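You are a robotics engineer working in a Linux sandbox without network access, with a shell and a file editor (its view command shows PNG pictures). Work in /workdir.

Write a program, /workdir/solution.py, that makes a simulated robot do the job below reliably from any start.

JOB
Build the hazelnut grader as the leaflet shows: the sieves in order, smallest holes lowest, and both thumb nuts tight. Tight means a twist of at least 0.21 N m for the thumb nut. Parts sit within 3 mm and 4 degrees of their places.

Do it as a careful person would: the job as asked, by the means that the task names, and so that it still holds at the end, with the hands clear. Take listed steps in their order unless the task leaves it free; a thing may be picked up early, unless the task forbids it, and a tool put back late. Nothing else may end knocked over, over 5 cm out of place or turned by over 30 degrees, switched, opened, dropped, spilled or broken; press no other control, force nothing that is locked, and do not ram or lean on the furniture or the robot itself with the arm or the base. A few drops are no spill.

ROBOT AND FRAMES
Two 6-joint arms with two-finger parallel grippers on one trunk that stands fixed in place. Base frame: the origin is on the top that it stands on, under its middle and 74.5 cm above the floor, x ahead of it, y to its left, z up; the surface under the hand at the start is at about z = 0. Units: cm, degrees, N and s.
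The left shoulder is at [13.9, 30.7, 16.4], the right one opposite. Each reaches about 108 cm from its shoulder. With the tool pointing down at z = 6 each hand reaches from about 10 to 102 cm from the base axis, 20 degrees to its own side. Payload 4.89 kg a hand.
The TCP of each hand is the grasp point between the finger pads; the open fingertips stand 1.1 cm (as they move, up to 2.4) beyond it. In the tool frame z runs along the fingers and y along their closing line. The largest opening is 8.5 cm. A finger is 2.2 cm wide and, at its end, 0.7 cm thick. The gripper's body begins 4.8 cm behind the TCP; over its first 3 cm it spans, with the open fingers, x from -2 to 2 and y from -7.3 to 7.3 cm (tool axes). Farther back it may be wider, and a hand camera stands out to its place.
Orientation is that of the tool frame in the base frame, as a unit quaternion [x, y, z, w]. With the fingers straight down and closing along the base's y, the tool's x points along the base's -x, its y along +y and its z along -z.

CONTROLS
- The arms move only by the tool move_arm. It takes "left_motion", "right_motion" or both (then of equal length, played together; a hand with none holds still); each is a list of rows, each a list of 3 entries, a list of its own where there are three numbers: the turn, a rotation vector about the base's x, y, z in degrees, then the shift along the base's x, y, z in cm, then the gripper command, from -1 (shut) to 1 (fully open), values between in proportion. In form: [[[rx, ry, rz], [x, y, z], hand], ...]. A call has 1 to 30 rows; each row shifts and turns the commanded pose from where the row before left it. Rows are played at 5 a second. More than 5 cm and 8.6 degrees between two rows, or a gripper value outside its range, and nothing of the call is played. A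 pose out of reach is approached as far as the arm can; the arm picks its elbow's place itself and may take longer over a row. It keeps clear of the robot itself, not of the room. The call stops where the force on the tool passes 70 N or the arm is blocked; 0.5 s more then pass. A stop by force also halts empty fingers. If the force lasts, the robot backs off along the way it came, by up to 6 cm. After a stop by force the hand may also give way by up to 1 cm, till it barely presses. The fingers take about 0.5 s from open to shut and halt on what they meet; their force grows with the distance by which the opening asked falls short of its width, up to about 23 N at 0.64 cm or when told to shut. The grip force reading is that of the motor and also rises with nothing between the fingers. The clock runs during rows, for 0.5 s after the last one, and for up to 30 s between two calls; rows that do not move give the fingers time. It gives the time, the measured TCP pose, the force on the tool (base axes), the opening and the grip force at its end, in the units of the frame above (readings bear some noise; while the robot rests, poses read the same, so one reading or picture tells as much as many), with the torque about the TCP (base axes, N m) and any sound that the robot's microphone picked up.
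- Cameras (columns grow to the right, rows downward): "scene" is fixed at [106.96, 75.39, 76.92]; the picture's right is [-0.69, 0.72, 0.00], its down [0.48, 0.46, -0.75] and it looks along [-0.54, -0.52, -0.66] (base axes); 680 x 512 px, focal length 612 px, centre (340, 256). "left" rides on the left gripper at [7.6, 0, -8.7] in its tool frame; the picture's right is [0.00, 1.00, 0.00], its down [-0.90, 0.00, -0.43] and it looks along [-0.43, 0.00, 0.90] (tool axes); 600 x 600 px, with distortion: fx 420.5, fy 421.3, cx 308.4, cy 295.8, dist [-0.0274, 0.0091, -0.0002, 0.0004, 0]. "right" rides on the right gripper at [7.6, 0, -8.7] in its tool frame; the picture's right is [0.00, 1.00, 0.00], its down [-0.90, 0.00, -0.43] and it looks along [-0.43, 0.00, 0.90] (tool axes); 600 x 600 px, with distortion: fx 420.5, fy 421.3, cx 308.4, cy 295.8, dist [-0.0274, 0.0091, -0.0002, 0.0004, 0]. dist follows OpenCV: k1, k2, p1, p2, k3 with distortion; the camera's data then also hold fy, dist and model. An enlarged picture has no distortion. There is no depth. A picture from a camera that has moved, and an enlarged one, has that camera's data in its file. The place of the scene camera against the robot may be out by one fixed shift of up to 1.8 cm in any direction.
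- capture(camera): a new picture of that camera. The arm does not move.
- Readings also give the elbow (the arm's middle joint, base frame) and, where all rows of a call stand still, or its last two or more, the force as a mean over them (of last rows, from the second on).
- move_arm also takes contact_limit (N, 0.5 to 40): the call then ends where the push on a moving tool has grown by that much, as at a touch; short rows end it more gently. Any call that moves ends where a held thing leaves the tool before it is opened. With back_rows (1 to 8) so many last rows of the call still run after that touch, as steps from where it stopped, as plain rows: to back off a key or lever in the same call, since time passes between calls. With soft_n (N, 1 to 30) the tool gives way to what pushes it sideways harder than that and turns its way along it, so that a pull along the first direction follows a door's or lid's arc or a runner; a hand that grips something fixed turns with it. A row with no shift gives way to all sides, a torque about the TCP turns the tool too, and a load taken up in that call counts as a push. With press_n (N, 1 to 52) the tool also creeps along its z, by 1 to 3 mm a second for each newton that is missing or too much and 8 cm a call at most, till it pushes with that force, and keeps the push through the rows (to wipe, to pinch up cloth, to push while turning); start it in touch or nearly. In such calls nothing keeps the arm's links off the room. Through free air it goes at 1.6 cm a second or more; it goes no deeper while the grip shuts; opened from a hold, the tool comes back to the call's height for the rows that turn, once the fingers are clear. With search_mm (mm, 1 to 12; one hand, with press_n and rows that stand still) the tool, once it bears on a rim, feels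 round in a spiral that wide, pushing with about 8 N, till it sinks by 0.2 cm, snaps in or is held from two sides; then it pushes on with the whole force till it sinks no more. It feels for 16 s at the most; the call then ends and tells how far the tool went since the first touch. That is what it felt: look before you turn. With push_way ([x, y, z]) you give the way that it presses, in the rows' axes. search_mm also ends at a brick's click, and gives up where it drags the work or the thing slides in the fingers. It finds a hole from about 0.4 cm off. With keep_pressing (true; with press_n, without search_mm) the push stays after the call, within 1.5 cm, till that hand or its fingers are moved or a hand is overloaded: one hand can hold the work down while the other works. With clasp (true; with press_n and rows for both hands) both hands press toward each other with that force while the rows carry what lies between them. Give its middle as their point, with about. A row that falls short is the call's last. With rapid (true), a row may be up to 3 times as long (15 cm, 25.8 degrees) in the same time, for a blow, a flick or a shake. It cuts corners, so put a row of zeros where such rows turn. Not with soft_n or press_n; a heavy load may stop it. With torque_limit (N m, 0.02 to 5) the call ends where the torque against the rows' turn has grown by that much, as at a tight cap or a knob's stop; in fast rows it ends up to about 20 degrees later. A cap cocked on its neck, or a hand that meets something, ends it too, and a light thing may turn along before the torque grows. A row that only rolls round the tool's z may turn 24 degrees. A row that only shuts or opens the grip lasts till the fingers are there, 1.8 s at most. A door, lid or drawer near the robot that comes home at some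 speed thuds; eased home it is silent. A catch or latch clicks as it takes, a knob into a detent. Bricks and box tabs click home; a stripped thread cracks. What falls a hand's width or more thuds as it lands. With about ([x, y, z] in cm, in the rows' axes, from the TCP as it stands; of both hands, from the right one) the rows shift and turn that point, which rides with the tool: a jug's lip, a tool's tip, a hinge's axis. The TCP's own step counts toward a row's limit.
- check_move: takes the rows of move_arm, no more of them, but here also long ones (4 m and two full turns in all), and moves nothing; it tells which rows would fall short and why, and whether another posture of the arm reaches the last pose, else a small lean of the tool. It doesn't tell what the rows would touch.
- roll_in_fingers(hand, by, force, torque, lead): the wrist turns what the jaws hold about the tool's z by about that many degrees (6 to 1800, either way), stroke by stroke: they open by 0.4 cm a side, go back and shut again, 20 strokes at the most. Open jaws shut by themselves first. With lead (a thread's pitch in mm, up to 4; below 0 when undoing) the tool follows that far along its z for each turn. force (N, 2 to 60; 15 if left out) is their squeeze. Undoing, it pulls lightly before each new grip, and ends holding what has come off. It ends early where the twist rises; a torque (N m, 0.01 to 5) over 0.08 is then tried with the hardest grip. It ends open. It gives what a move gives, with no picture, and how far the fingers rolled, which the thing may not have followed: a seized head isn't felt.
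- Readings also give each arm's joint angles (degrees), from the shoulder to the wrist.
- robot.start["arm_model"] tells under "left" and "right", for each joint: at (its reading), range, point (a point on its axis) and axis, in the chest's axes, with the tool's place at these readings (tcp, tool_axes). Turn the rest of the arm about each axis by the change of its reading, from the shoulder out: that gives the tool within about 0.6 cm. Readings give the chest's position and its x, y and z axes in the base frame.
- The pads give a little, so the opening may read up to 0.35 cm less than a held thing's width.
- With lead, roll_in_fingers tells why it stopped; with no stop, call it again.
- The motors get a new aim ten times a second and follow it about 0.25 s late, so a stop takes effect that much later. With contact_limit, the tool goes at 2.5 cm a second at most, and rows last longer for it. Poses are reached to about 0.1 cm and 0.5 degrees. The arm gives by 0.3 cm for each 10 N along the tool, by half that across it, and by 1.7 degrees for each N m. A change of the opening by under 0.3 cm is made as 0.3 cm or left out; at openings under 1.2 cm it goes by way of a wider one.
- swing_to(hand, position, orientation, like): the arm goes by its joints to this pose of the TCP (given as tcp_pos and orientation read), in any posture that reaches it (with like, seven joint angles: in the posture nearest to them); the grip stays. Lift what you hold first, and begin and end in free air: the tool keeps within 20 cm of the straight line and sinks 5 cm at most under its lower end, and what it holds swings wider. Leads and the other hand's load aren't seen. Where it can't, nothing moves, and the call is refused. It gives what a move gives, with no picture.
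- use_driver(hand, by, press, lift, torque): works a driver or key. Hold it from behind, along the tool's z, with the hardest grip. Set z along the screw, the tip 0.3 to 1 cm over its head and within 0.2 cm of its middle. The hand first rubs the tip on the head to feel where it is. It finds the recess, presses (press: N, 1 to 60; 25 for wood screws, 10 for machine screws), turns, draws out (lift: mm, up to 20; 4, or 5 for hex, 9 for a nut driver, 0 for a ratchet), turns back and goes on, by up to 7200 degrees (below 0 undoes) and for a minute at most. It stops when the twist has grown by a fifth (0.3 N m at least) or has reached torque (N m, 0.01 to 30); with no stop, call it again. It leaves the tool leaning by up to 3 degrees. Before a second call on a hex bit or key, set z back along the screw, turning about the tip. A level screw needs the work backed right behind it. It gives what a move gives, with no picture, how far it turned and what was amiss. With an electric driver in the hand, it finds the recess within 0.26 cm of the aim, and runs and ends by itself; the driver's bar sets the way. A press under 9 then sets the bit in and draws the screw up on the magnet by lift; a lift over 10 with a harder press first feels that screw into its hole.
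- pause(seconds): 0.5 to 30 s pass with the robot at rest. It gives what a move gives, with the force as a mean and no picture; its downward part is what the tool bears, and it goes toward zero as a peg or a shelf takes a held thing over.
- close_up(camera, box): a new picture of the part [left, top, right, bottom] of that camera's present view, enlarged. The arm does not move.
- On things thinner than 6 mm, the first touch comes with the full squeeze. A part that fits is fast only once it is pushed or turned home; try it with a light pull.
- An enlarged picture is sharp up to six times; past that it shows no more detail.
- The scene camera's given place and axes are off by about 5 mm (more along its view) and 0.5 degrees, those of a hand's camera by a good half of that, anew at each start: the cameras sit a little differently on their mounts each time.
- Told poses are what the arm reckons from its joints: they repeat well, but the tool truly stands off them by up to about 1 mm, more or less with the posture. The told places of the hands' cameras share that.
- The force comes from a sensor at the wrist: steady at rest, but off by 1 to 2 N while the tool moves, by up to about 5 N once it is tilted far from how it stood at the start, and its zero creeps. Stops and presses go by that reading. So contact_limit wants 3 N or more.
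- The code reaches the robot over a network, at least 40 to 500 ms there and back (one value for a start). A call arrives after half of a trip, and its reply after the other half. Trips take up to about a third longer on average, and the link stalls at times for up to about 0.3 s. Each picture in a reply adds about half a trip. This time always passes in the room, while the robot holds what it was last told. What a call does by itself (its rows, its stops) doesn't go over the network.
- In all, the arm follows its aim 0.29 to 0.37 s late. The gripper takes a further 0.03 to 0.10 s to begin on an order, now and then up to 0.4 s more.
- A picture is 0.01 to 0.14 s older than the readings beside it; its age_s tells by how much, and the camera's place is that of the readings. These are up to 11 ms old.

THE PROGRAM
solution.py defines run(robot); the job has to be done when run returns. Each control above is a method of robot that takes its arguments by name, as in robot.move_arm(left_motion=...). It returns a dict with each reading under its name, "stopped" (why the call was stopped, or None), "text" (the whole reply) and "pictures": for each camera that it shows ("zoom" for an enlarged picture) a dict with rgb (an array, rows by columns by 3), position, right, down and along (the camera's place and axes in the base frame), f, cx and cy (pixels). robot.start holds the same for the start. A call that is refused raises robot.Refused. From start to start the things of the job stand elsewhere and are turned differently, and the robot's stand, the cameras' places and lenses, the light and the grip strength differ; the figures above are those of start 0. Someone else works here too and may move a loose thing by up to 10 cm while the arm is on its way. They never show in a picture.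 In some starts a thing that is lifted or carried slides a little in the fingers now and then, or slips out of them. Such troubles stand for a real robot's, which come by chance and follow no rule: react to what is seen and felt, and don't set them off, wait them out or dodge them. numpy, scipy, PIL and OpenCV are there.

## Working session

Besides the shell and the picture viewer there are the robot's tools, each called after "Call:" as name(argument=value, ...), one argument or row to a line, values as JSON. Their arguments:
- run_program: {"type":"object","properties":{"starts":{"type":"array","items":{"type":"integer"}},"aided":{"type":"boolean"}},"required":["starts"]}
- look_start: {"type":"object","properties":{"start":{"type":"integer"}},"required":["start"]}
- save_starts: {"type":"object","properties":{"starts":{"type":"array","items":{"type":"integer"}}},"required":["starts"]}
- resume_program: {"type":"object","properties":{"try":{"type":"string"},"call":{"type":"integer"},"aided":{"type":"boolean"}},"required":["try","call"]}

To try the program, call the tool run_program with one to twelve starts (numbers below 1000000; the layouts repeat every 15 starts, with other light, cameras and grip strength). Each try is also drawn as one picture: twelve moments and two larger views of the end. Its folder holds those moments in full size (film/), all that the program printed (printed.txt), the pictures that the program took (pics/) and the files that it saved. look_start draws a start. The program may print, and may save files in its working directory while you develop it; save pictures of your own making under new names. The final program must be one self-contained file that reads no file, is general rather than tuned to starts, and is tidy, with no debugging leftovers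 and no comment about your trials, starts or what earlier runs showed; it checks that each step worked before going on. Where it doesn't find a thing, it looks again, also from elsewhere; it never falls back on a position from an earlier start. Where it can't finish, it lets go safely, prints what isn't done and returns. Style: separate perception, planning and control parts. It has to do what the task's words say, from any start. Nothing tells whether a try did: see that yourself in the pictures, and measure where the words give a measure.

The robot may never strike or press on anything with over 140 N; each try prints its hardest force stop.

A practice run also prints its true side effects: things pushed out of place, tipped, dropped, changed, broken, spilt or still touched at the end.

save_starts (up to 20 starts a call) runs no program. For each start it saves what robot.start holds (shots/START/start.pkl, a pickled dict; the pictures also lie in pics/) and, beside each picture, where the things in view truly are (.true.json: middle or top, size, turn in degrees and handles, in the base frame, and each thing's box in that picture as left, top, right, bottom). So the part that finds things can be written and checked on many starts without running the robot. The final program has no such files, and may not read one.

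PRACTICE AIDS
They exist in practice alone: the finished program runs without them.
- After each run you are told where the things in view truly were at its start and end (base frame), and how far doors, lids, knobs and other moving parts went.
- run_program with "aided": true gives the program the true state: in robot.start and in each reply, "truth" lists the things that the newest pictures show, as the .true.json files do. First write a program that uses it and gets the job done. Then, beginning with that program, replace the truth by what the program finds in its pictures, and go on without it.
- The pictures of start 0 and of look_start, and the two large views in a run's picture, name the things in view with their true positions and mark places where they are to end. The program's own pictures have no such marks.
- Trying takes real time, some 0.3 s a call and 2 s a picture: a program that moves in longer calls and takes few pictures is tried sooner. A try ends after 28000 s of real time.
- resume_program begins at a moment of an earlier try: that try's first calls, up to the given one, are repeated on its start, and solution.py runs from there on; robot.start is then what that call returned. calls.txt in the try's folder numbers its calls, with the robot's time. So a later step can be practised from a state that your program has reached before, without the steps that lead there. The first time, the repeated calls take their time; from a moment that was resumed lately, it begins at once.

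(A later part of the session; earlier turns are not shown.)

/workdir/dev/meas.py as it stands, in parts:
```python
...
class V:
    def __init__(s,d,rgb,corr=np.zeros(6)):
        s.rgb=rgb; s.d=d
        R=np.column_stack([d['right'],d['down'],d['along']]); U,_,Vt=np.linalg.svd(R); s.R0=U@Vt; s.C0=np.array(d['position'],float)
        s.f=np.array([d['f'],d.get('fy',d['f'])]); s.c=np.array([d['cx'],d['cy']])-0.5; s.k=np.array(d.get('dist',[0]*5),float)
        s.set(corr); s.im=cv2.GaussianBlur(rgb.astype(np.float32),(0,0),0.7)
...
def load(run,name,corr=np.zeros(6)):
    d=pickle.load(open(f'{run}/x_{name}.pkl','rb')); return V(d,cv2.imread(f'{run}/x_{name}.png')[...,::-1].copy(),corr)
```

View /workdir/tmp/m.png

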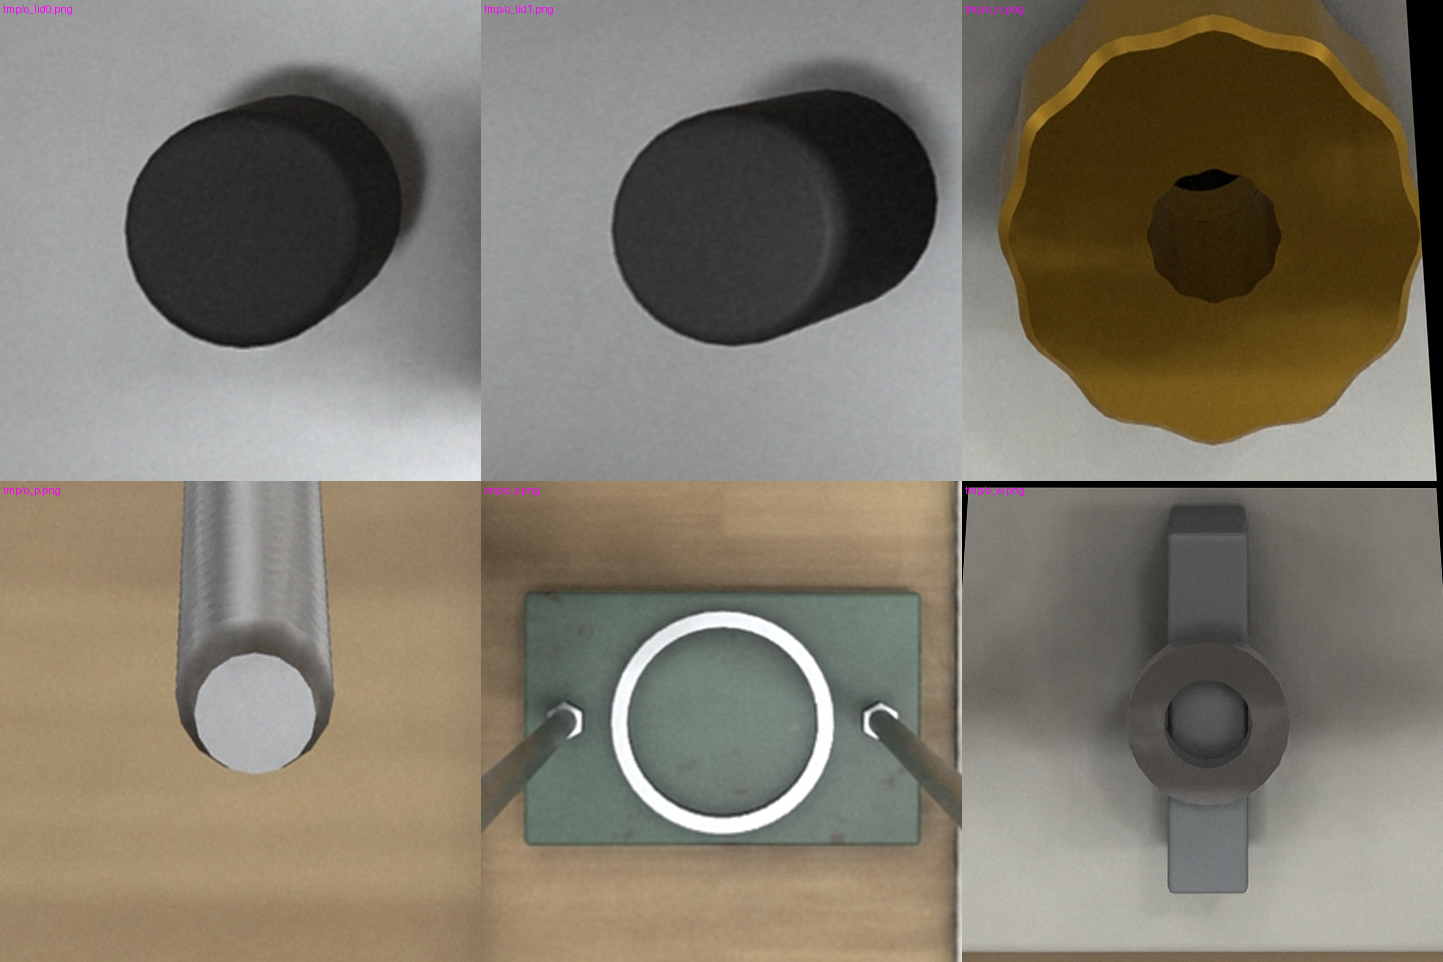

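```bash
mkdir -p /workdir/src && cd /workdir/src && cat > a_head.py <<'EOF'
"""Builds the hazelnut grader: pan, sieves by hole size, lid, bar, buffers, washers, thumb nuts.

Lengths are in cm, angles in degrees, forces in N. Poses are 4x4 matrices in the base frame.
The file has four parts: geometry, perception, planning and control.
"""
import itertools
from dataclasses import dataclass, field
from typing import Callable

import cv2
import numpy as np
from scipy.optimize import least_squares
from scipy.spatial.transform import Rotation

# ======================================================================================
# Geometry: poses, the gripper and the parts of the kit
# ======================================================================================

X, Y, Z = np.eye(3)
DOWN = np.diag([-1.0, 1.0, -1.0])  # the tool's axes with the fingers down and no yaw
FULL_OPENING = 8.5

BENCH, MAT, WASHER_REST, STAND_PLATE = 0.0, 0.8, 1.6, 1.8  # heights that parts lie on
RING_TOP = 2.4
SIEVE_PITCH = 2.3  # what each sieve adds to the stack
SIEVE_FLOOR = 1.85  # depth of the perforated plate under the rim
SPIGOT = 0.6  # how deep pan, sieves and lid nest
POST_OFFSET, POST_SHOULDER, POST_TIP = 7.8, 22.1, 26.1
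SIEVE_COUNT = 7


def turn(vector):
    """The rotation matrix of a rotation vector in degrees."""
    return Rotation.from_rotvec(vector, degrees=True).as_matrix()


def turn_vector(matrix):
    return Rotation.from_matrix(matrix).as_rotvec(degrees=True)


def pose(place, axes=np.eye(3)):
    matrix = np.eye(4)
    matrix[:3, :3], matrix[:3, 3] = axes, place
    return matrix


def upright(place, yaw=0.0):
    return pose(place, turn(yaw * Z))


def tool_down(place, yaw=0.0):
    return pose(place, turn(yaw * Z) @ DOWN)


def shifted(frame, shift):
    return pose(frame[:3, 3] + shift, frame[:3, :3])


def at_height(frame, height):
    return shifted(frame, (height - frame[2, 3]) * Z)


def inverse(frame):
    return np.linalg.inv(frame)


def transform(frame, points):
    return np.asarray(points) @ frame[:3, :3].T + frame[:3, 3]


def heading(yaw):
    return turn(yaw * Z) @ X


def wrapped(angle, period=360.0):
    return (angle + period / 2) % period - period / 2


def yaw_of(frame):
    return float(np.degrees(np.arctan2(frame[1, 0], frame[0, 0])))


def tilt_of(frame):
    """The angle between the frame's z axis and the vertical, either way up."""
    return float(np.degrees(np.arccos(min(1.0, abs(frame[2, 2])))))


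def swing(source, target):
    """The smallest rotation that takes one unit vector to another."""
    axis = np.cross(source, target)
    sine = np.linalg.norm(axis)
    if sine < 1e-9:
        return np.eye(3)
    return turn(axis / sine * np.degrees(np.arctan2(sine, source @ target)))


def plan_distance(first, second):
    return float(np.linalg.norm(first[:2, 3] - second[:2, 3]))


def fingertip(opening):
    """How far the fingertips stand beyond the TCP; the fingers swing on links."""
    return float(np.sqrt(5.7 ** 2 - (opening / 2 - 0.6) ** 2) - 3.3)


# An edge is an array of rows [point, tangent] in a part's own frame, whose origin is the middle
# of the part's top. An outline gives the edges that can be seen from an eye in that frame.

def circle(radius, height, count, centre=0.0, flute=0.0):
    """An anticlockwise circle about a point of the x axis; flute gives it twelve waves."""
    angle = (np.arange(count) + 0.5) * 2 * np.pi / count
    outward = np.column_stack([np.cos(angle), np.sin(angle), 0 * angle])
    points = radius * (1 + flute * np.cos(12 * angle))[:, None] * outward + centre * X + height * Z
    tangents = np.cross(Z, outward) - (12 * flute * np.sin(12 * angle))[:, None] * outward
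    return np.stack([points, tangents], axis=1)


def line(start, end, count):
    start, end = np.array(start, float), np.array(end, float)
    points = start + ((np.arange(count) + 0.5) / count)[:, None] * (end - start)
    return np.stack([points, np.tile((end - start) / np.linalg.norm(end - start), (count, 1))], axis=1)


def rectangle(length, width, height, spacing):
    corners = [np.array([a * length / 2, b * width / 2, height]) for a, b in ((1, 1), (-1, 1), (-1, -1), (1, -1))]
    return np.concatenate([line(a, b, int(np.linalg.norm(b - a) / spacing))
                           for a, b in zip(corners, corners[1:] + corners[:1])])


def wall_in_view(edge, eye):
    return np.sum(np.cross(edge[:, 1], Z) * (eye - edge[:, 0]), axis=1) > 0


def near_side(edge, eye):
    return edge[wall_in_view(edge, eye)]


def far_side(edge, eye):
    return edge[~wall_in_view(edge, eye)]


def sight_radius(edge, eye, height, centre=0.0):
    """How far from a vertical axis the lines of sight to an edge pass a given height."""
    points = edge[:, 0]
    crossing = points + (eye - points) * ((height - points[:, 2]) / (eye[2] - points[:, 2]))[:, None]
    return np.hypot(crossing[:, 0] - centre, crossing[:, 1])


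def seen_through(edge, eye, radius, centre=0.0):
    return edge[sight_radius(edge, eye, 0.0, centre) < radius]


def seen_past(edge, eye, radius, low, high):
    """The part of an edge that a column on the z axis leaves in view."""
    hidden = np.zeros(len(edge), bool)
    for height in np.linspace(low, high, 16):
        hidden |= (edge[:, 0, 2] <= height) & (sight_radius(edge, eye, height) < radius)
    return edge[~hidden]


def flanks(radius, low, high, count, eye, centre=0.0):
    """The two straight sides of a vertical cylinder's silhouette."""
    toward = np.array([eye[0] - centre, eye[1], 0.0])
    distance = max(np.linalg.norm(toward), radius * 1.01)
    feet = [centre * X + turn(side * np.degrees(np.arccos(radius / distance)) * Z) @ toward * radius / distance
            for side in (-1, 1)]
    return np.concatenate([line(foot + low * Z, foot + high * Z, count) for foot in feet])


def pan_outline(eye):
    return [circle(5.0, 0, 120), circle(4.76, 0, 80), near_side(circle(5.0, -SIEVE_PITCH, 120), eye)]


def sieve_outline(eye):
    return pan_outline(eye) + [seen_through(circle(4.32, -SIEVE_FLOOR, 120), eye, 4.7)]


def lid_outline(eye):
    disc = np.concatenate([circle(5.0, -1.8, 120), near_side(circle(5.0, -2.1, 60), eye)])
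    return [seen_past(disc, eye, 1.3, -1.7, 0), far_side(circle(1.17, -0.07, 60), eye),
            near_side(circle(1.2, -1.8, 60), eye), flanks(1.2, -1.7, -0.2, 8, eye)]


def bar_outline(eye):
    edges = [rectangle(18.4, 2.2, 0, 0.25), near_side(rectangle(18.4, 2.2, -1.0, 0.5), eye)]
    for centre in (-POST_OFFSET, POST_OFFSET):
        edges += [circle(0.5, 0, 36, centre), seen_through(circle(0.5, -1.0, 24, centre), eye, 0.45, centre)]
    return edges


def buffer_outline(eye):
    return [far_side(circle(1.0, -0.02, 90), eye), circle(0.45, 0, 36), near_side(circle(1.0, -1.08, 90), eye),
            flanks(1.0, -1.0, -0.1, 8, eye)]


def washer_outline(eye):
    return [circle(0.8, 0, 80), circle(0.43, 0, 60), near_side(circle(0.8, -0.2, 40), eye),
            seen_through(circle(0.43, -0.2, 30), eye, 0.39)]


def nut_outline(eye):
    return [circle(1.36, -0.07, 144, flute=0.03), circle(0.43, 0, 48, flute=0.03),
            near_side(circle(1.36, -1.33, 96, flute=0.03), eye)]


def post_outline(eye, covered_to=POST_SHOULDER):
    """A post's threaded end, about the middle of its tip, above whatever is already on it."""
    return [circle(0.3, 0, 32), far_side(circle(0.4, -0.2, 32), eye),
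            flanks(0.4, covered_to + 0.1 - POST_TIP, -0.25, 24, eye)]


def stand_outline(eye, stack_top=0.0):
    """The stand about the middle of its foot, with a stack of the given height on it."""
    edges = [rectangle(19.85, 12.65, STAND_PLATE - 0.05, 1.0)]
    for centre in (-POST_OFFSET, POST_OFFSET):
        edges += [flanks(0.62, 3.0, POST_SHOULDER - 0.2, 30, eye, centre),
                  flanks(0.4, POST_SHOULDER + 0.3, POST_TIP - 0.25, 12, eye, centre), circle(0.3, POST_TIP, 8, centre)]
    if stack_top > RING_TOP:
        return [seen_past(edge, eye, 5.2, RING_TOP, stack_top) for edge in edges]
    return edges + [circle(5.42, RING_TOP, 80), circle(4.7, RING_TOP, 80)]


@dataclass(frozen=True)
class Kind:
    """What is known of one kind of part."""
    name: str
    outline: Callable
    height: float
    radius: float
    grip_width: float  # the opening when it is held
    grip_depth: float  # how far the fingertips reach under its top
    period: float = 0.0  # the yaw after which its outline repeats; 0 if it is round
    rests: tuple = (MAT, BENCH)


PAN = Kind("catch pan", pan_outline, 2.9, 5.0, 0.4, 1.5)
SIEVE = Kind("sieve", sieve_outline, 2.9, 5.0, 0.4, 1.5)
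LID = Kind("lid", lid_outline, 2.7, 5.0, 2.4, 1.5)
BAR = Kind("clamp bar", bar_outline, 1.0, 9.3, 2.2, 0.8, period=180.0)
BUFFER = Kind("rubber buffer", buffer_outline, 1.1, 1.0, 2.0, 0.9)
WASHER = Kind("washer", washer_outline, 0.2, 0.8, 1.6, 0.6, rests=(WASHER_REST, MAT, BENCH))
NUT = Kind("thumb nut", nut_outline, 1.4, 1.4, 2.7, 1.1, period=30.0)
EOF
cat > b_perception.py <<'EOF'


# ======================================================================================
# Perception: cameras, outline fitting, finding the parts
# ======================================================================================

class Camera:
    """A hand camera at some pose, with the lens data of one of its pictures."""

    def __init__(self, picture, frame):
        self.frame = frame
        self.focal = np.array([picture["f"], picture.get("fy", picture["f"])], float)
        self.centre = np.array([picture["cx"], picture["cy"]], float) - 0.5
        self.distortion = np.array(picture.get("dist", np.zeros(5)), float)
        self.size = np.array(picture["rgb"].shape[1::-1])

    @property
    def place(self):
        return self.frame[:3, 3]

    def project(self, points):
        local = (np.asarray(points) - self.place) @ self.frame[:3, :3]
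        flat = np.clip(local[..., :2] / np.maximum(local[..., 2:], 0.1), -1.5, 1.5)
        if self.distortion.any():
            k1, k2, p1, p2, k3 = self.distortion
            u, v = flat[..., 0], flat[..., 1]
            r2 = u * u + v * v
            radial = 1 + r2 * (k1 + r2 * (k2 + r2 * k3))
            flat = np.stack([u * radial + 2 * p1 * u * v + p2 * (r2 + 2 * u * u),
                             v * radial + p1 * (r2 + 2 * v * v) + 2 * p2 * u * v], axis=-1)
        return flat * self.focal + self.centre

    def on_plane(self, pixels, height):
        """Where the rays of some pixels meet a level plane, not counting distortion."""
        flat = (np.atleast_2d(pixels) - self.centre) / self.focal
        rays = np.column_stack([flat, np.ones(len(flat))]) @ self.frame[:3, :3].T
        return self.place + rays * ((height - self.place[2]) / np.minimum(rays[:, 2], -0.2))[:, None]

    def scale(self, point):
        """Pixels per cm at a point."""
        return float(self.focal[0] / max((point - self.place) @ self.frame[:3, 2], 1.0))

    def box_around(self, points, margin):
        """A square part of the picture that holds the points, for an enlargement."""
        pixels = np.clip(self.project(points), 0, self.size)
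        low, high = pixels.min(axis=0), pixels.max(axis=0)
        half = np.max(high - low) / 2 + margin * self.scale(np.mean(points, axis=0))
        half = np.clip(half, self.size.min() / 10, self.size.min() / 2)
        middle = np.clip((low + high) / 2, half, self.size - half)
        return [int(round(value)) for value in (*(middle - half), *(middle + half))]


def told_frame(picture):
    axes = np.column_stack([picture["right"], picture["down"], picture["along"]])
    return pose(picture["position"], Rotation.from_matrix(axes).as_matrix())


def finger_solids(opening):
    """Convex pieces that cover the fingers and their links, as corner points in the tool frame."""
    tip, inner = fingertip(opening), opening / 2
    profiles = [(1.15, [(inner - 0.03, tip + 0.05), (inner + 0.8, tip + 0.05), (inner + 0.8, tip - 4), (inner - 0.03, tip - 4)]),
                (0.9, [(inner + 0.5, tip - 0.4), (inner + 1.4, tip - 0.4), (inner + 2.0, tip - 5), (inner + 0.5, tip - 5)]),
                (2.0, [(inner, tip - 4.2), (inner + 2.9, tip - 4.2), (7.3, -6.5), (0, -7.5), (0, -4.6)])]
    return [np.array([(x, side * y, z) for x in (-half, half) for y, z in corners])
            for side in (-1, 1) for half, corners in profiles]


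class View(Camera):
    """One picture from a hand camera, and which of its pixels nothing hides."""

    def __init__(self, picture, tool, mount, opening):
        super().__init__(picture, tool @ mount)
        self.tool = tool
        self.image = cv2.GaussianBlur(picture["rgb"].astype(np.float32), (0, 0), 0.8)
        self.grain = float(np.median(np.linalg.norm(self.image[2:] - self.image[:-2], axis=2)))
        self.free = np.zeros(self.image.shape[:2], np.uint8)
        self.free[3:-3, 3:-3] = 1
        for solid in finger_solids(opening):
            self.cover(transform(tool, solid))

    @property
    def faint(self):
        """The contrast under which an edge can't be told from grain."""
        return max(4.0, 2.0 * self.grain)

    def cover(self, points):
        hull = cv2.convexHull(np.round(self.project(points)).astype(np.int32))
        cv2.fillConvexPoly(self.free, hull, 0)

    def sees(self, pixels):
        return sample(self.free, pixels, cv2.INTER_NEAREST) > 0

    def plan(self, low, high, height, scale):
        """The picture redrawn on a level plane: its colours, free pixels and their places."""
        xs, ys = (np.arange(low[axis], high[axis], 1 / scale) for axis in (0, 1))
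        places = np.stack(np.broadcast_arrays(xs[None], ys[:, None], height), axis=-1)
        pixels = self.project(places)
        shrink = self.scale(places.mean(axis=(0, 1))) / scale
        image = cv2.GaussianBlur(self.image, (0, 0), shrink / 2.5) if shrink > 1.5 else self.image
        return sample(image, pixels), self.sees(pixels), places


def sample(image, pixels, how=cv2.INTER_LINEAR):
    pixels = np.asarray(pixels, np.float32)
    grid = pixels.reshape(-1, pixels.shape[-2], 2)
    return cv2.remap(image, grid, None, how).reshape(pixels.shape[:-1] + image.shape[2:])


def edge_field(image, free, faint):
    """Per pixel, the doubled angle across the edge there, as a vector that is near 1 if the edge is clear."""
    dx, dy = (cv2.Sobel(image, cv2.CV_32F, *order, scale=0.25) for order in ((1, 0), (0, 1)))
    xx, yy, xy = ((a * b).sum(axis=2) for a, b in ((dx, dx), (dy, dy), (dx, dy)))
    power = xx + yy + 1e-6
    weight = 1 / (power + 3 * faint * np.sqrt(power) + faint ** 2)
    weight *= cv2.erode(free.astype(np.uint8), np.ones((3, 3), np.uint8))
    return np.stack([(xx - yy) * weight, 2 * xy * weight], axis=-1).astype(np.float32)


def doubled(normals):
    return np.stack([normals[..., 0] ** 2 - normals[..., 1] ** 2, 2 * normals[..., 0] * normals[..., 1]], axis=-1)


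def outline_in_view(view, outline, frame):
    """An outline's points in the base frame, with their pixels and normals in the picture."""
    edges = np.concatenate(outline(transform(inverse(frame), view.place)))
    points = transform(frame, edges[:, 0])
    pixels = view.project(points)
    along = view.project(points + 0.01 * edges[:, 1] @ frame[:3, :3].T) - pixels
    along /= np.maximum(np.linalg.norm(along, axis=1, keepdims=True), 1e-9)
    return points, pixels, along[:, ::-1] * [1, -1]


def nearest_edges(view, pixels, normals, reach):
    """For each pixel, the offset along its normal to the best edge within reach, and its contrast."""
    steps = np.arange(-np.ceil(2 * reach) - 3, np.ceil(2 * reach) + 4) / 2
    across = pixels[:, None] + steps[None, :, None] * normals[:, None]
    along = (normals[:, ::-1] * [1, -1])[:, None]
    colours = np.mean([sample(view.image, across + shift * along) for shift in (-2, 0, 2)], axis=0)
    contrast = np.linalg.norm(colours[:, 4:] - colours[:, :-4], axis=2)
    before, here, after, steps = contrast[:, :-2], contrast[:, 1:-1], contrast[:, 2:], steps[3:-3]
    peak = (here >= before) & (here > after)
    merit = peak * here / (here + 3 * view.faint) * np.exp(-0.5 * (steps / (0.7 * reach)) ** 2)
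    best = np.arange(len(pixels)), merit.argmax(axis=1)
    fraction = 0.25 * (after[best] - before[best]) / np.maximum(2 * here[best] - before[best] - after[best], 1e-6)
    return steps[best[1]] + np.clip(fraction, -0.5, 0.5), here[best] * peak[best]


@dataclass
class Fit:
    frame: np.ndarray
    support: float  # the share of the outline in view that lies on edges of the pictures
    in_view: float  # the share of the outline that is in view


def displaced(frame, motion, axes):
    """A frame moved by [shift, turn], given along some axes and about its own origin."""
    return pose(frame[:3, 3] + axes @ motion[:3], turn(axes @ motion[3:]) @ frame[:3, :3])


def refine(views, outline, guess, spread, reach, axes=np.eye(3), expected=None):
    """Pulls an outline onto the edges within reach (cm) of it.

    spread tells how far the pose may be from the expected one (the guess, unless given), in
    shifts along and turns about the axes; a zero holds that motion.
    """
    frame, spread = guess, np.array(spread, float)
    expected = guess if expected is None else expected
    support = in_view = 0.0
    for share in (1.0, 0.6, 0.35, 0.2, 0.0, 0.0):
        rows, offsets, weights, tolerances, total = [], [], [], [], 0
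        for view in views:
            points, pixels, normals = outline_in_view(view, outline, frame)
            total += len(points)
            seen = view.sees(pixels + 2 * normals) & view.sees(pixels - 2 * normals)
            if not seen.any():
                continue
            points, pixels, normals = points[seen], pixels[seen], normals[seen]
            scale = view.scale(points.mean(axis=0))
            tolerance = max(1.0, 0.014 * scale)
            window = max(1.8 * tolerance, share * reach * scale)
            offset, contrast = nearest_edges(view, pixels, normals, window)
            moves = [np.tile(axis, (len(points), 1)) for axis in axes.T]
            moves += [np.radians(np.cross(axis, points - frame[:3, 3])) for axis in axes.T]
            rows.append(np.column_stack([np.sum((view.project(points + 0.01 * move) - pixels) * normals, axis=1)
                                         for move in moves]) * 100 * spread)
            offsets.append(offset)
            weights.append((contrast > view.faint) * contrast / (contrast + 3 * view.faint))
            tolerances.append(np.tile([tolerance, window], (len(points), 1)))
        if not rows:
            return Fit(guess, 0.0, 0.0)
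        rows, offsets, weights, tolerances = map(np.concatenate, (rows, offsets, weights, tolerances))
        so_far = np.concatenate([axes.T @ (frame[:3, 3] - expected[:3, 3]),
                                 axes.T @ turn_vector(frame[:3, :3] @ expected[:3, :3].T)])
        so_far = np.divide(so_far, spread, out=np.zeros(6), where=spread > 0)
        step = np.zeros(6)
        for blend in (1.0, 0.5, 0.25, 0.1, 0.0, 0.0):
            width = 0.5 * np.maximum(tolerances[:, 0], blend * tolerances[:, 1])
            robust = weights / (1 + ((offsets - rows @ step) / width) ** 2) / (4 * tolerances[:, 0]) ** 2
            step = np.linalg.solve(rows.T @ (rows * robust[:, None]) + np.eye(6), rows.T @ (robust * offsets) - so_far)
        frame = displaced(frame, step * spread, axes)
        support = float(np.mean((weights > 0) & (np.abs(offsets - rows @ step) < tolerances[:, 0])))
        in_view = len(offsets) / total
    return Fit(frame, support, in_view)


def scan(views, outline, frames, blur, count=3):
    """Those few of many poses at which an outline lies best along the pictures' edges."""
    frames, middle = np.array(frames), frames[len(frames) // 2]
    scores = np.zeros(len(frames))
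    for view in views:
        edges = np.concatenate(outline(transform(inverse(middle), view.place)))
        edges = edges[::max(1, len(edges) // 120)]
        clear = cv2.GaussianBlur(edge_field(view.image, view.free, view.faint), (0, 0),
                                 max(0.7, blur * view.scale(middle[:3, 3])))
        points, tangents = (np.einsum("kij,nj->kni", frames[:, :3, :3], edges[:, part]) for part in (0, 1))
        points += frames[:, None, :3, 3]
        pixels = view.project(points)
        along = view.project(points + 0.01 * tangents) - pixels
        along /= np.maximum(np.linalg.norm(along, axis=2, keepdims=True), 1e-9)
        scores -= np.sum(sample(clear, pixels) * doubled(along), axis=(1, 2))
    marks = np.einsum("kij,nj->kni", frames[:, :3, :3], edges[::10, 0]) + frames[:, None, :3, 3]
    chosen = []
    for _ in range(count):
        best = int(scores.argmax())
        chosen.append(frames[best])
        scores[np.linalg.norm(marks - marks[best], axis=2).max(axis=1) < 4 * blur] = -np.inf
    return chosen


def pose_grid(frame, ranges, steps, axes=np.eye(3)):
    """Poses around a frame: each of the six motions runs over plus and minus its range."""
    motions = np.array(list(itertools.product(*(step * np.arange(-round(extent / step), round(extent / step) + 1)
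                                                for extent, step in zip(ranges, steps)))))
    frames = np.tile(np.eye(4), (len(motions), 1, 1))
    frames[:, :3, :3] = turn(motions[:, 3:] @ axes.T) @ frame[:3, :3]
    frames[:, :3, 3] = frame[:3, 3] + motions[:, :3] @ axes.T
    return frames


def locate(views, outline, guess, ranges, step, spread, axes=np.eye(3), lever=5.0):
    """Finds an outline near a guess: a scan in steps (cm, at a lever for the turns), then a fine fit."""
    steps = [step] * 3 + [np.degrees(step / lever)] * 3
    starts = [guess] + scan(views, outline, pose_grid(guess, ranges, steps, axes), step / 2)
    fits = [refine(views, outline, start, spread, step, axes, guess) for start in starts]
    return max(fits, key=lambda fit: fit.support * min(1.0, fit.in_view / 0.3))


def template_response(clear, free, edges, scale):
    """How well level edges, centred on each pixel of a plan, lie along the edges seen there."""
    half = int(np.abs(edges[:, 0, :2]).max() * scale) + 3
    cells = np.round(edges[:, 0, 1::-1] * scale).astype(int) + half
    along = edges[:, 1, :2] / np.linalg.norm(edges[:, 1, :2], axis=1, keepdims=True)
    kernels = np.zeros((2 * half + 1, 2 * half + 1, 3), np.float32)
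    np.add.at(kernels, tuple(cells.T), np.column_stack([-doubled(along), np.ones(len(edges))]) / len(edges))
    layers = (clear[..., 0], clear[..., 1], free.astype(np.float32))
    first, second, in_view = (cv2.filter2D(layer, -1, kernels[..., index], borderType=cv2.BORDER_CONSTANT)
                              for index, layer in enumerate(layers))
    return (first + second) / np.maximum(in_view, 0.8)


def peaks(response, apart, least, count):
    """The (row, column) of a response's highest peaks, some pixels apart."""
    response, found = response.copy(), []
    while len(found) < count and response.max() > least:
        found.append(np.unravel_index(response.argmax(), response.shape))
        cv2.circle(response, (int(found[-1][1]), int(found[-1][0])), int(apart), -1.0, -1)
    return found


def spot(view, edges, height, yaws, scale, apart, least, count):
    """Upright poses at which some level edges show at a height anywhere in a view."""
    corners = view.on_plane(np.array([[0, 0], [1, 0], [1, 1], [0, 1]]) * view.size, height)
    low, high = np.maximum(corners.min(axis=0)[:2], WORK_AREA[0]), np.minimum(corners.max(axis=0)[:2], WORK_AREA[1])
    if np.min(high - low) < 2:
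        return []
    image, free, places = view.plan(low, high, height, scale)
    clear = cv2.GaussianBlur(edge_field(image, free, view.faint), (0, 0), 0.7)
    responses = np.array([template_response(clear, free, edges @ turn(yaw * Z).T, scale) for yaw in yaws])
    return [upright(places[cell], yaws[responses[:, cell[0], cell[1]].argmax()])
            for cell in peaks(responses.max(axis=0), apart * scale, least, count)]


WORK_AREA = np.array([[15.0, -50.0], [78.0, 80.0]])
EOF
cd ../dev; cat > h.py <<'EOF'
import sys,pickle,glob,json,time,os
import numpy as np, cv2
src=''.join(open(f).read() for f in sorted(glob.glob('/workdir/src/[a-e]_*.py')))
open('/workdir/tmp/sol_mod.py','w').write(src); sys.path.insert(0,'/workdir/tmp')
from sol_mod import *
import sol_mod as S
np.set_printoptions(precision=3,suppress=True,linewidth=170)
def readpose(r,h): return pose(r[h+'_tcp_pos'],Rotation.from_quat(r[h+'_orientation']).as_matrix())
def mount0(start,h):
    d=pickle.load(open(f'/workdir/shots/{start}/start.pkl','rb')); return inverse(readpose(d,h))@told_frame(d['pictures'][h])
def xview(run,name,start,corr=np.zeros(6)):
    d=pickle.load(open(f'/workdir/runs/{run}/x_{name}.pkl','rb')); d['rgb']=cv2.imread(f'/workdir/runs/{run}/x_{name}.png')[...,::-1].copy()
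    h=d['cam']; m=mount0(start,h); tool=told_frame(d)@inverse(m)
    return View(d,tool,m@pose(corr[:3],turn(np.degrees(corr[3:]))),d['read'][h+'_grip_width'])
def draw(view,items,path=None,mask=True):
    im=np.clip(view.image,0,255).astype(np.uint8).copy()
    if mask:
        cs,_=cv2.findContours(view.free,cv2.RETR_LIST,cv2.CHAIN_APPROX_NONE); cv2.drawContours(im,cs,-1,(0,255,255),1)
    for outline,frame in items:
        pts,px,n=outline_in_view(view,outline,frame); ok=view.sees(px)
        if not ok.any(): continue
        tol=max(1,.014*view.scale(pts.mean(0)))
        off,c=nearest_edges(view,px,n,1.8*tol)
        for p,o,k,s in zip(px,off,c,ok):
            if s: cv2.circle(im,tuple(np.round(p*16).astype(int)),16,(0,255,0) if abs(o)<tol and k>view.faint else (255,0,255),-1,cv2.LINE_AA,4)
    if path: cv2.imwrite(path,im[...,::-1])
    return im
def sheet(ims,cols,path,size=None):
    if size: ims=[cv2.resize(i,(size,size),interpolation=cv2.INTER_AREA) for i in ims]
    while len(ims)%cols: ims.append(np.zeros_like(ims[0]))
    cv2.imwrite(path,np.vstack([np.hstack(ims[i:i+cols]) for i in range(0,len(ims),cols)])[...,::-1])
def desc(f): return f"{f.frame[:3,3]} yaw {yaw_of(f.frame):.2f} tilt {tilt_of(f.frame):.2f} sup {f.support:.2f} vis {f.in_view:.2f}"
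EOF
cat > t4.py <<'EOF'
from h import *
corr=np.load('../tmp/corr5.npy'); V=lambda n:xview('006_start5',n,5,corr)
ims=[]
def T(n,outline,p,yaw=0,rng=(.6,.6,0,0,0,0),step=.1,sp=(1,1,1,0,0,0),lever=5,show=True):
    vs=[V(k) for k in n.split()]; t=time.time(); f=locate(vs,outline,upright(p,yaw),rng,step,sp,lever=lever)
    print(n,desc(f),'grain %.1f'%vs[0].grain,'%.2fs'%(time.time()-t))
    if show: ims.append(draw(vs[0],[(outline,f.frame)]))
T('red_12_0',sieve_outline,(50.9,47,3.7)); T('red_32_90',sieve_outline,(50.9,47,3.7),sp=(1,1,1,5,5,0),show=False)
T('lid0',lid_outline,(37.9,33.5,3.5)); T('lid1',lid_outline,(37.9,33.5,3.5),show=False)
for k in '123': T('bar'+k,bar_outline,(42.9,58,1.8),0,(.6,.6,0,0,0,3),sp=(1,1,1,0,0,5),show=k=='3')
for k in ('0','90'):
    T('buf_'+k,buffer_outline,(56.4,58,1.9),step=.05,show=k=='0'); T('wash_'+k,washer_outline,(62.9,51,1.8),step=.05,show=k=='0'); T('nut_'+k,nut_outline,(61.9,38.5,2.2),0,(.6,.6,0,0,0,15),step=.07,sp=(1,1,1,0,0,20),lever=1,show=k=='0')
for k in range(5): T(f'post{k}',post_outline,(45.9,23.3,26.1),step=.05,sp=(1,1,0,0,0,0),show=k==1)
T('post1 post2',post_outline,(45.9,23.3,26.1),step=.05,show=False)
for k in range(3): T(f'stand{k}',stand_outline,(45.9,15.5,0),90,(.6,.6,0,0,0,3),.2,(1,1,1,0,0,5),show=k==0)
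for w in (8.5,4,2.8,0): ims.append(draw(V(f'fing{w}'),[]))
sheet(ims,4,'../tmp/m.png',480)
EOF
python3 t4.py
```

```text
red_12_0 [50.809 47.027  3.717] yaw 0.00 tilt 0.00 sup 0.92 vis 1.00 grain 2.4 0.12s
red_32_90 [50.804 47.028  3.705] yaw -0.00 tilt 0.08 sup 0.99 vis 1.00 grain 2.2 0.11s
lid0 [37.825 33.436  3.385] yaw 0.00 tilt 0.00 sup 0.90 vis 1.00 grain 2.1 0.10s
lid1 [37.757 33.663  3.677] yaw 0.00 tilt 0.00 sup 0.73 vis 1.00 grain 2.0 0.10s
bar1 [42.912 58.096  1.568] yaw -0.09 tilt 0.00 sup 0.98 vis 0.65 grain 2.4 0.15s
bar2 [42.811 57.97   1.846] yaw -0.04 tilt 0.00 sup 0.95 vis 1.00 grain 2.1 0.14s
bar3 [42.829 58.038  1.804] yaw -0.05 tilt 0.00 sup 0.97 vis 1.00 grain 2.3 0.15s
buf_0 [56.441 58.047  1.766] yaw 0.00 tilt 0.00 sup 0.82 vis 1.00 grain 1.7 0.11s
wash_0 [62.808 51.054  1.826] yaw 0.00 tilt 0.00 sup 0.90 vis 1.00 grain 1.9 0.11s
nut_0 [61.967 38.592  2.115] yaw -0.05 tilt 0.00 sup 0.63 vis 0.98 grain 1.9 0.48s
buf_90 [56.344 58.155  1.782] yaw 0.00 tilt 0.00 sup 0.88 vis 1.00 grain 1.7 0.10s
wash_90 [62.826 51.03   1.85 ] yaw 0.00 tilt 0.00 sup 0.88 vis 1.00 grain 1.8 0.10s
nut_90 [61.839 38.302  2.62 ] yaw -0.08 tilt 0.00 sup 0.89 vis 1.00 grain 1.7 0.39s
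post0 [45.86 23.37 26.1 ] yaw 0.00 tilt 0.00 sup 1.00 vis 1.00 grain 1.8 0.09s
post1 [45.849 23.346 26.1  ] yaw 0.00 tilt 0.00 sup 0.98 vis 1.00 grain 1.9 0.08s
post2 [45.869 23.378 26.1  ] yaw 0.00 tilt 0.00 sup 0.96 vis 1.00 grain 2.3 0.08s
post3 [45.839 23.387 26.1  ] yaw 0.00 tilt 0.00 sup 0.98 vis 1.00 grain 2.6 0.08s
post4 [45.861 23.359 26.1  ] yaw 0.00 tilt 0.00 sup 0.96 vis 1.00 grain 1.8 0.08s
post1 post2 [45.834 23.356 26.154] yaw 0.00 tilt 0.00 sup 0.91 vis 1.00 grain 1.9 0.17s
stand0 [45.847 15.562  0.002] yaw 89.94 tilt 0.00 sup 0.91 vis 1.00 grain 3.1 0.09s
stand1 [45.842 15.564 -0.045] yaw 89.97 tilt 0.00 sup 0.97 vis 0.86 grain 3.0 0.09s
stand2 [45.824 15.566  0.083] yaw 89.93 tilt 0.00 sup 0.75 vis 1.00 grain 2.6 0.09s
```

View /workdir/tmp/m.png

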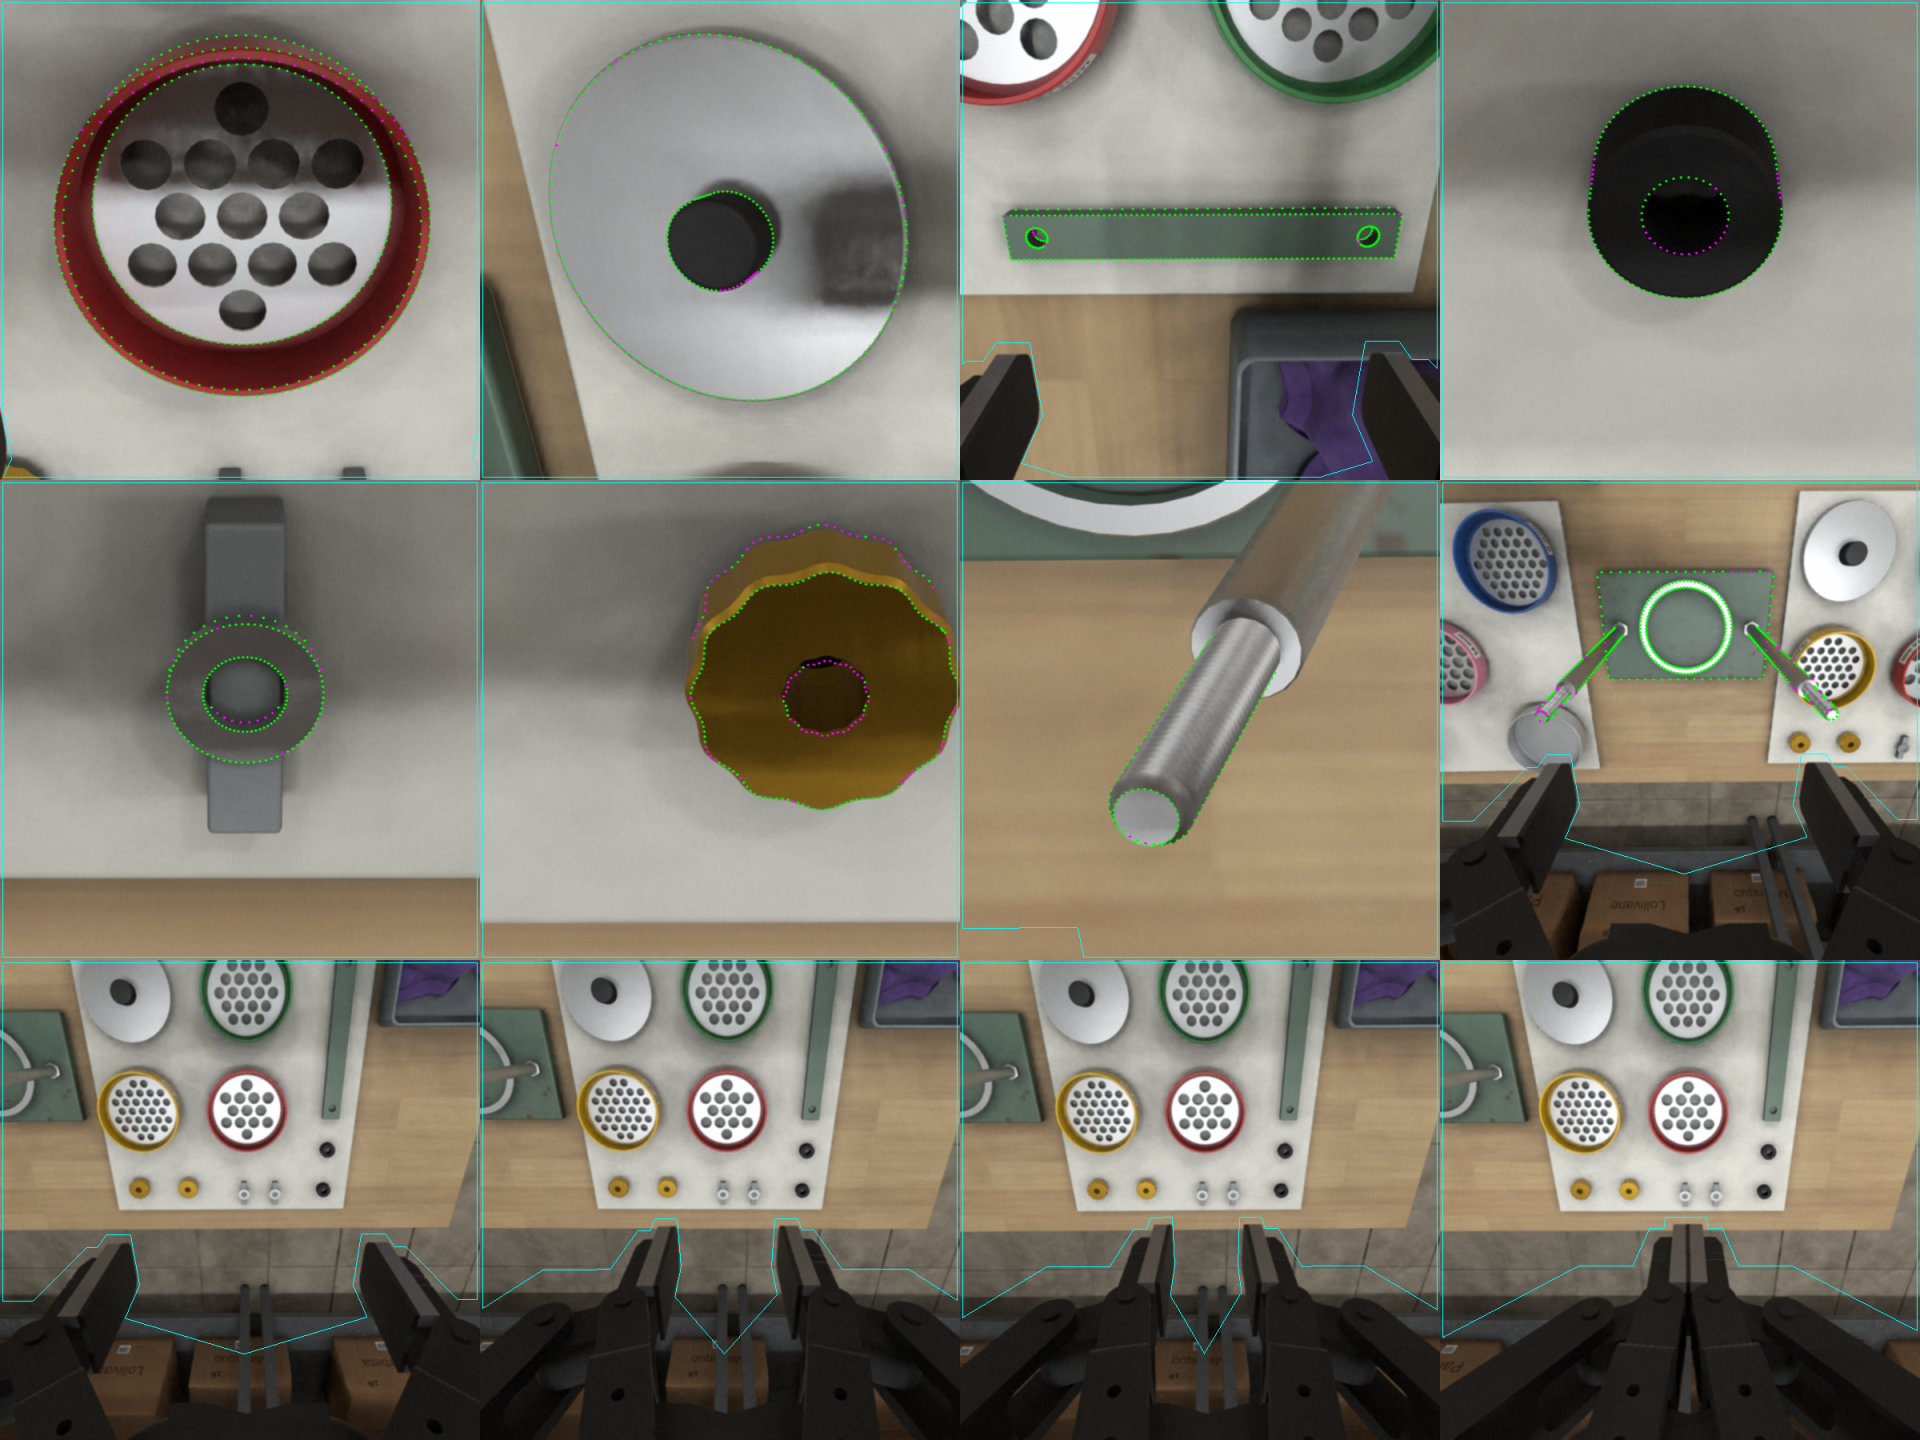

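```bash
cd /workdir/dev; cat > tune.py <<'EOF'
from h import *
def tune(views,fam,theta,frame,names,freez=True,wins=(.12,.06,.03,.02,.02),yaw=False,perview=False):
    """fam(theta,eye)-> list of (edge, mask)"""
    x=np.r_[frame[:3,3],yaw_of(frame),theta].astype(float); n=len(x)
    free=[0,1]+([2] if freez else [])+([3] if yaw else [])+list(range(4,n))
    def pts(x,v,masks=None):
        F=upright(x[:3],x[3]); es=fam(x[4:],transform(inverse(F),v.place))
        masks=[m for e,m in es] if masks is None else masks
        e=np.concatenate([e[m] for (e,_),m in zip(es,masks)])
        P=transform(F,e[:,0]); px=v.project(P); al=v.project(P+.01*e[:,1]@F[:3,:3].T)-px; al/=np.linalg.norm(al,axis=1,keepdims=True)
        return px,al[:,::-1]*[1,-1],masks
    for w in wins:
        D=[]
        for v in views:
            px,nn,masks=pts(x,v); off,c=nearest_edges(v,px,nn,max(2,w*v.scale(x[:3]))); ok=v.sees(px)&(c>v.faint)
            D.append((v,masks,px+off[:,None]*nn,nn,ok*np.sqrt(c/(c+3*v.faint))))
        def f(y):
            z=x.copy(); z[free]=y
            return np.r_[np.concatenate([((pts(z,v,m)[0]-q)*nn).sum(1)*wt for v,m,q,nn,wt in D]),(z[4:]-theta)*3]
        o=least_squares(f,x[free],loss='cauchy',f_scale=1.); x[free]=o.x
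    print(x[:4],dict(zip(names.split(),x[4:].round(3).tolist())),'res',np.median(abs(o.fun)).round(2))
    return x
ALL=lambda e:(e,np.ones(len(e),bool))
NEAR=lambda e,eye:(e,wall_in_view(e,eye))
FAR=lambda e,eye:(e,~wall_in_view(e,eye))
if __name__=='__main__':
    corr=np.load('../tmp/corr5.npy'); V=lambda s:[xview('006_start5',n,5,corr) for n in s.split()]
    tune(V('buf_0 buf_90'),lambda t,e:[FAR(circle(t[0],0,90),e),ALL(circle(t[1],t[3],40)),NEAR(circle(t[0],-t[2],90),e),ALL(flanks(t[0],-1,-.1,8,e))],[1,.45,1.1,0],upright((56.34,58.05,1.9)),'r hole h zhole')
    tune(V('wash_0 wash_90'),lambda t,e:[ALL(circle(t[0],0,90)),ALL(circle(t[1],0,40)),NEAR(circle(t[0],-t[2],90),e),FAR(circle(t[1],-t[2],40),e)],[.8,.43,.2],upright((62.83,51.05,1.8)),'r hole h')
    tune(V('nut_0 nut_90'),lambda t,e:[FAR(circle(t[0],-t[1],144,flute=t[2]),e),NEAR(circle(t[0],-t[1],144,flute=t[2]),e),NEAR(circle(t[3],0,144,flute=t[2]),e),ALL(circle(t[4],0,48,flute=t[2])),NEAR(circle(t[0],-t[5],144,flute=t[2]),e)],[1.36,.08,.03,1.29,.43,1.33],upright((61.85,38.56,2.2)),'r zc flute rtop hole zfoot',yaw=True,wins=(.06,.04,.03,.02,.02))
    tune(V('lid0 lid1'),lambda t,e:[FAR(circle(t[0],-t[1],120),e),NEAR(circle(t[0],-t[2],120),e),FAR(circle(t[3],0,60),e),NEAR(circle(t[3],-t[4],60),e),ALL(flanks(t[3],-1.5,-.2,8,e))],[5,1.7,2.0,1.2,1.7],upright((37.8,33.5,3.4)),'R zdisc zfoot r zknobfoot')
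    tune(V('post0 post1 post2 post3 post4'),lambda t,e:[ALL(circle(t[0],0,32)),FAR(circle(t[1],-t[2],32),e),ALL(flanks(t[1],-3.9,-.25,24,e)),ALL(flanks(t[3],-9,-4.2,24,e))],[.3,.4,.2,.62],upright((45.84,23.36,26.1)),'tip r zc R')
    tune(V('bar2 bar3 bar1'),lambda t,e:[ALL(np.concatenate([line((a*t[0],-.9,0),(a*t[0],.9,0),8) for a in(-1,1)]+[line((-9,a*t[1],0),(9,a*t[1],0),50) for a in(-1,1)])),ALL(circle(t[2],0,36,t[3])),ALL(circle(t[2],0,36,-t[3]))],[9.2,1.1,.5,7.8],upright((42.83,58.03,1.8)),'L W hole off',yaw=True)
    # fingertip position
    for w in (8.5,4,2.8,1.6,0):
        v=V(f'fing{w}')[0]; op=pickle.load(open(f'../runs/006_start5/x_fing{w}.pkl','rb'))['read']['left_grip_width']
        out=[]
        for s in(-1,1):
            P=transform(v.tool,[(1.1,s*(op/2+y),fingertip(op)) for y in (.15,.3,.45)]); px=v.project(P)
            off,c=nearest_edges(v,px,np.tile([0.,1],(3,1)),14); out.append(off.round(1))
        q=v.project(transform(v.tool,[(1.1,0,2.3),(1.1,0,2.2),(1.0,0,2.3)]))
        print(op,fingertip(op),out,(q[1:]-q[0])[:,1])
    v=V('stand0')[0]; f=refine([v],stand_outline,upright((45.85,15.56,0),90),(1,1,1,0,0,5),.2)
    im=draw(v,[(stand_outline,f.frame)]); raw=np.clip(v.image,0,255).astype(np.uint8)
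    sheet([cv2.resize(i[y:y+120,x:x+120],None,fx=4,fy=4) for i in (im,raw) for x,y in((100,200),(410,200))],4,'../tmp/m.png')
EOF
python3 tune.py
```

```text
[56.341 58.051  1.911  0.   ] {'r': 0.999, 'hole': 0.454, 'h': 0.957, 'zhole': 0.077} res 0.44
[62.825 51.055  1.795  0.   ] {'r': 0.802, 'hole': 0.434, 'h': 0.168} res 0.16
[61.841 38.555  2.22   0.038] {'r': 1.403, 'zc': 0.075, 'flute': 0.022, 'rtop': 1.335, 'hole': 0.435, 'zfoot': 1.172} res 0.37
[37.805 33.484  3.331  0.   ] {'R': 4.947, 'zdisc': 1.527, 'zfoot': 2.114, 'r': 1.197, 'zknobfoot': 1.567} res 0.32
[45.833 23.364 26.143  0.   ] {'tip': 0.299, 'r': 0.395, 'zc': 0.177, 'R': 0.65} res 0.63
[42.819 58.006  1.887 -0.033] {'L': 9.182, 'W': 1.08, 'hole': 0.486, 'off': 7.78} res 0.16
8.51 1.073897003817077 [array([7.2, 7.6, 7.6]), array([7.4, 6.8, 7.3])] [1.571 2.742]
3.99 2.226660383993213 [array([5.8, 5.7, 5.7]), array([5.9, 5.9, 5.9])] [1.571 2.742]
2.81 2.3428693942000827 [array([5.7, 5.7, 5.7]), array([5.7, 5.7, 5.6])] [1.571 2.742]
1.6 2.3964901474504456 [array([5.6, 5.6, 5.6]), array([5.5, 5.5, 5.5])] [1.571 2.742]
0.0 2.368333088307356 [array([5.8, 5.8, 5.8]), array([5.8, 5.8, 5.8])] [1.571 2.742]/workdir/dev/tune.py:10: RuntimeWarning: invalid value encountered in divide
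  P=transform(F,e[:,0]); px=v.project(P); al=v.project(P+.01*e[:,1]@F[:3,:3].T)-px; al/=np.linalg.norm(al,axis=1,keepdims=True)
```

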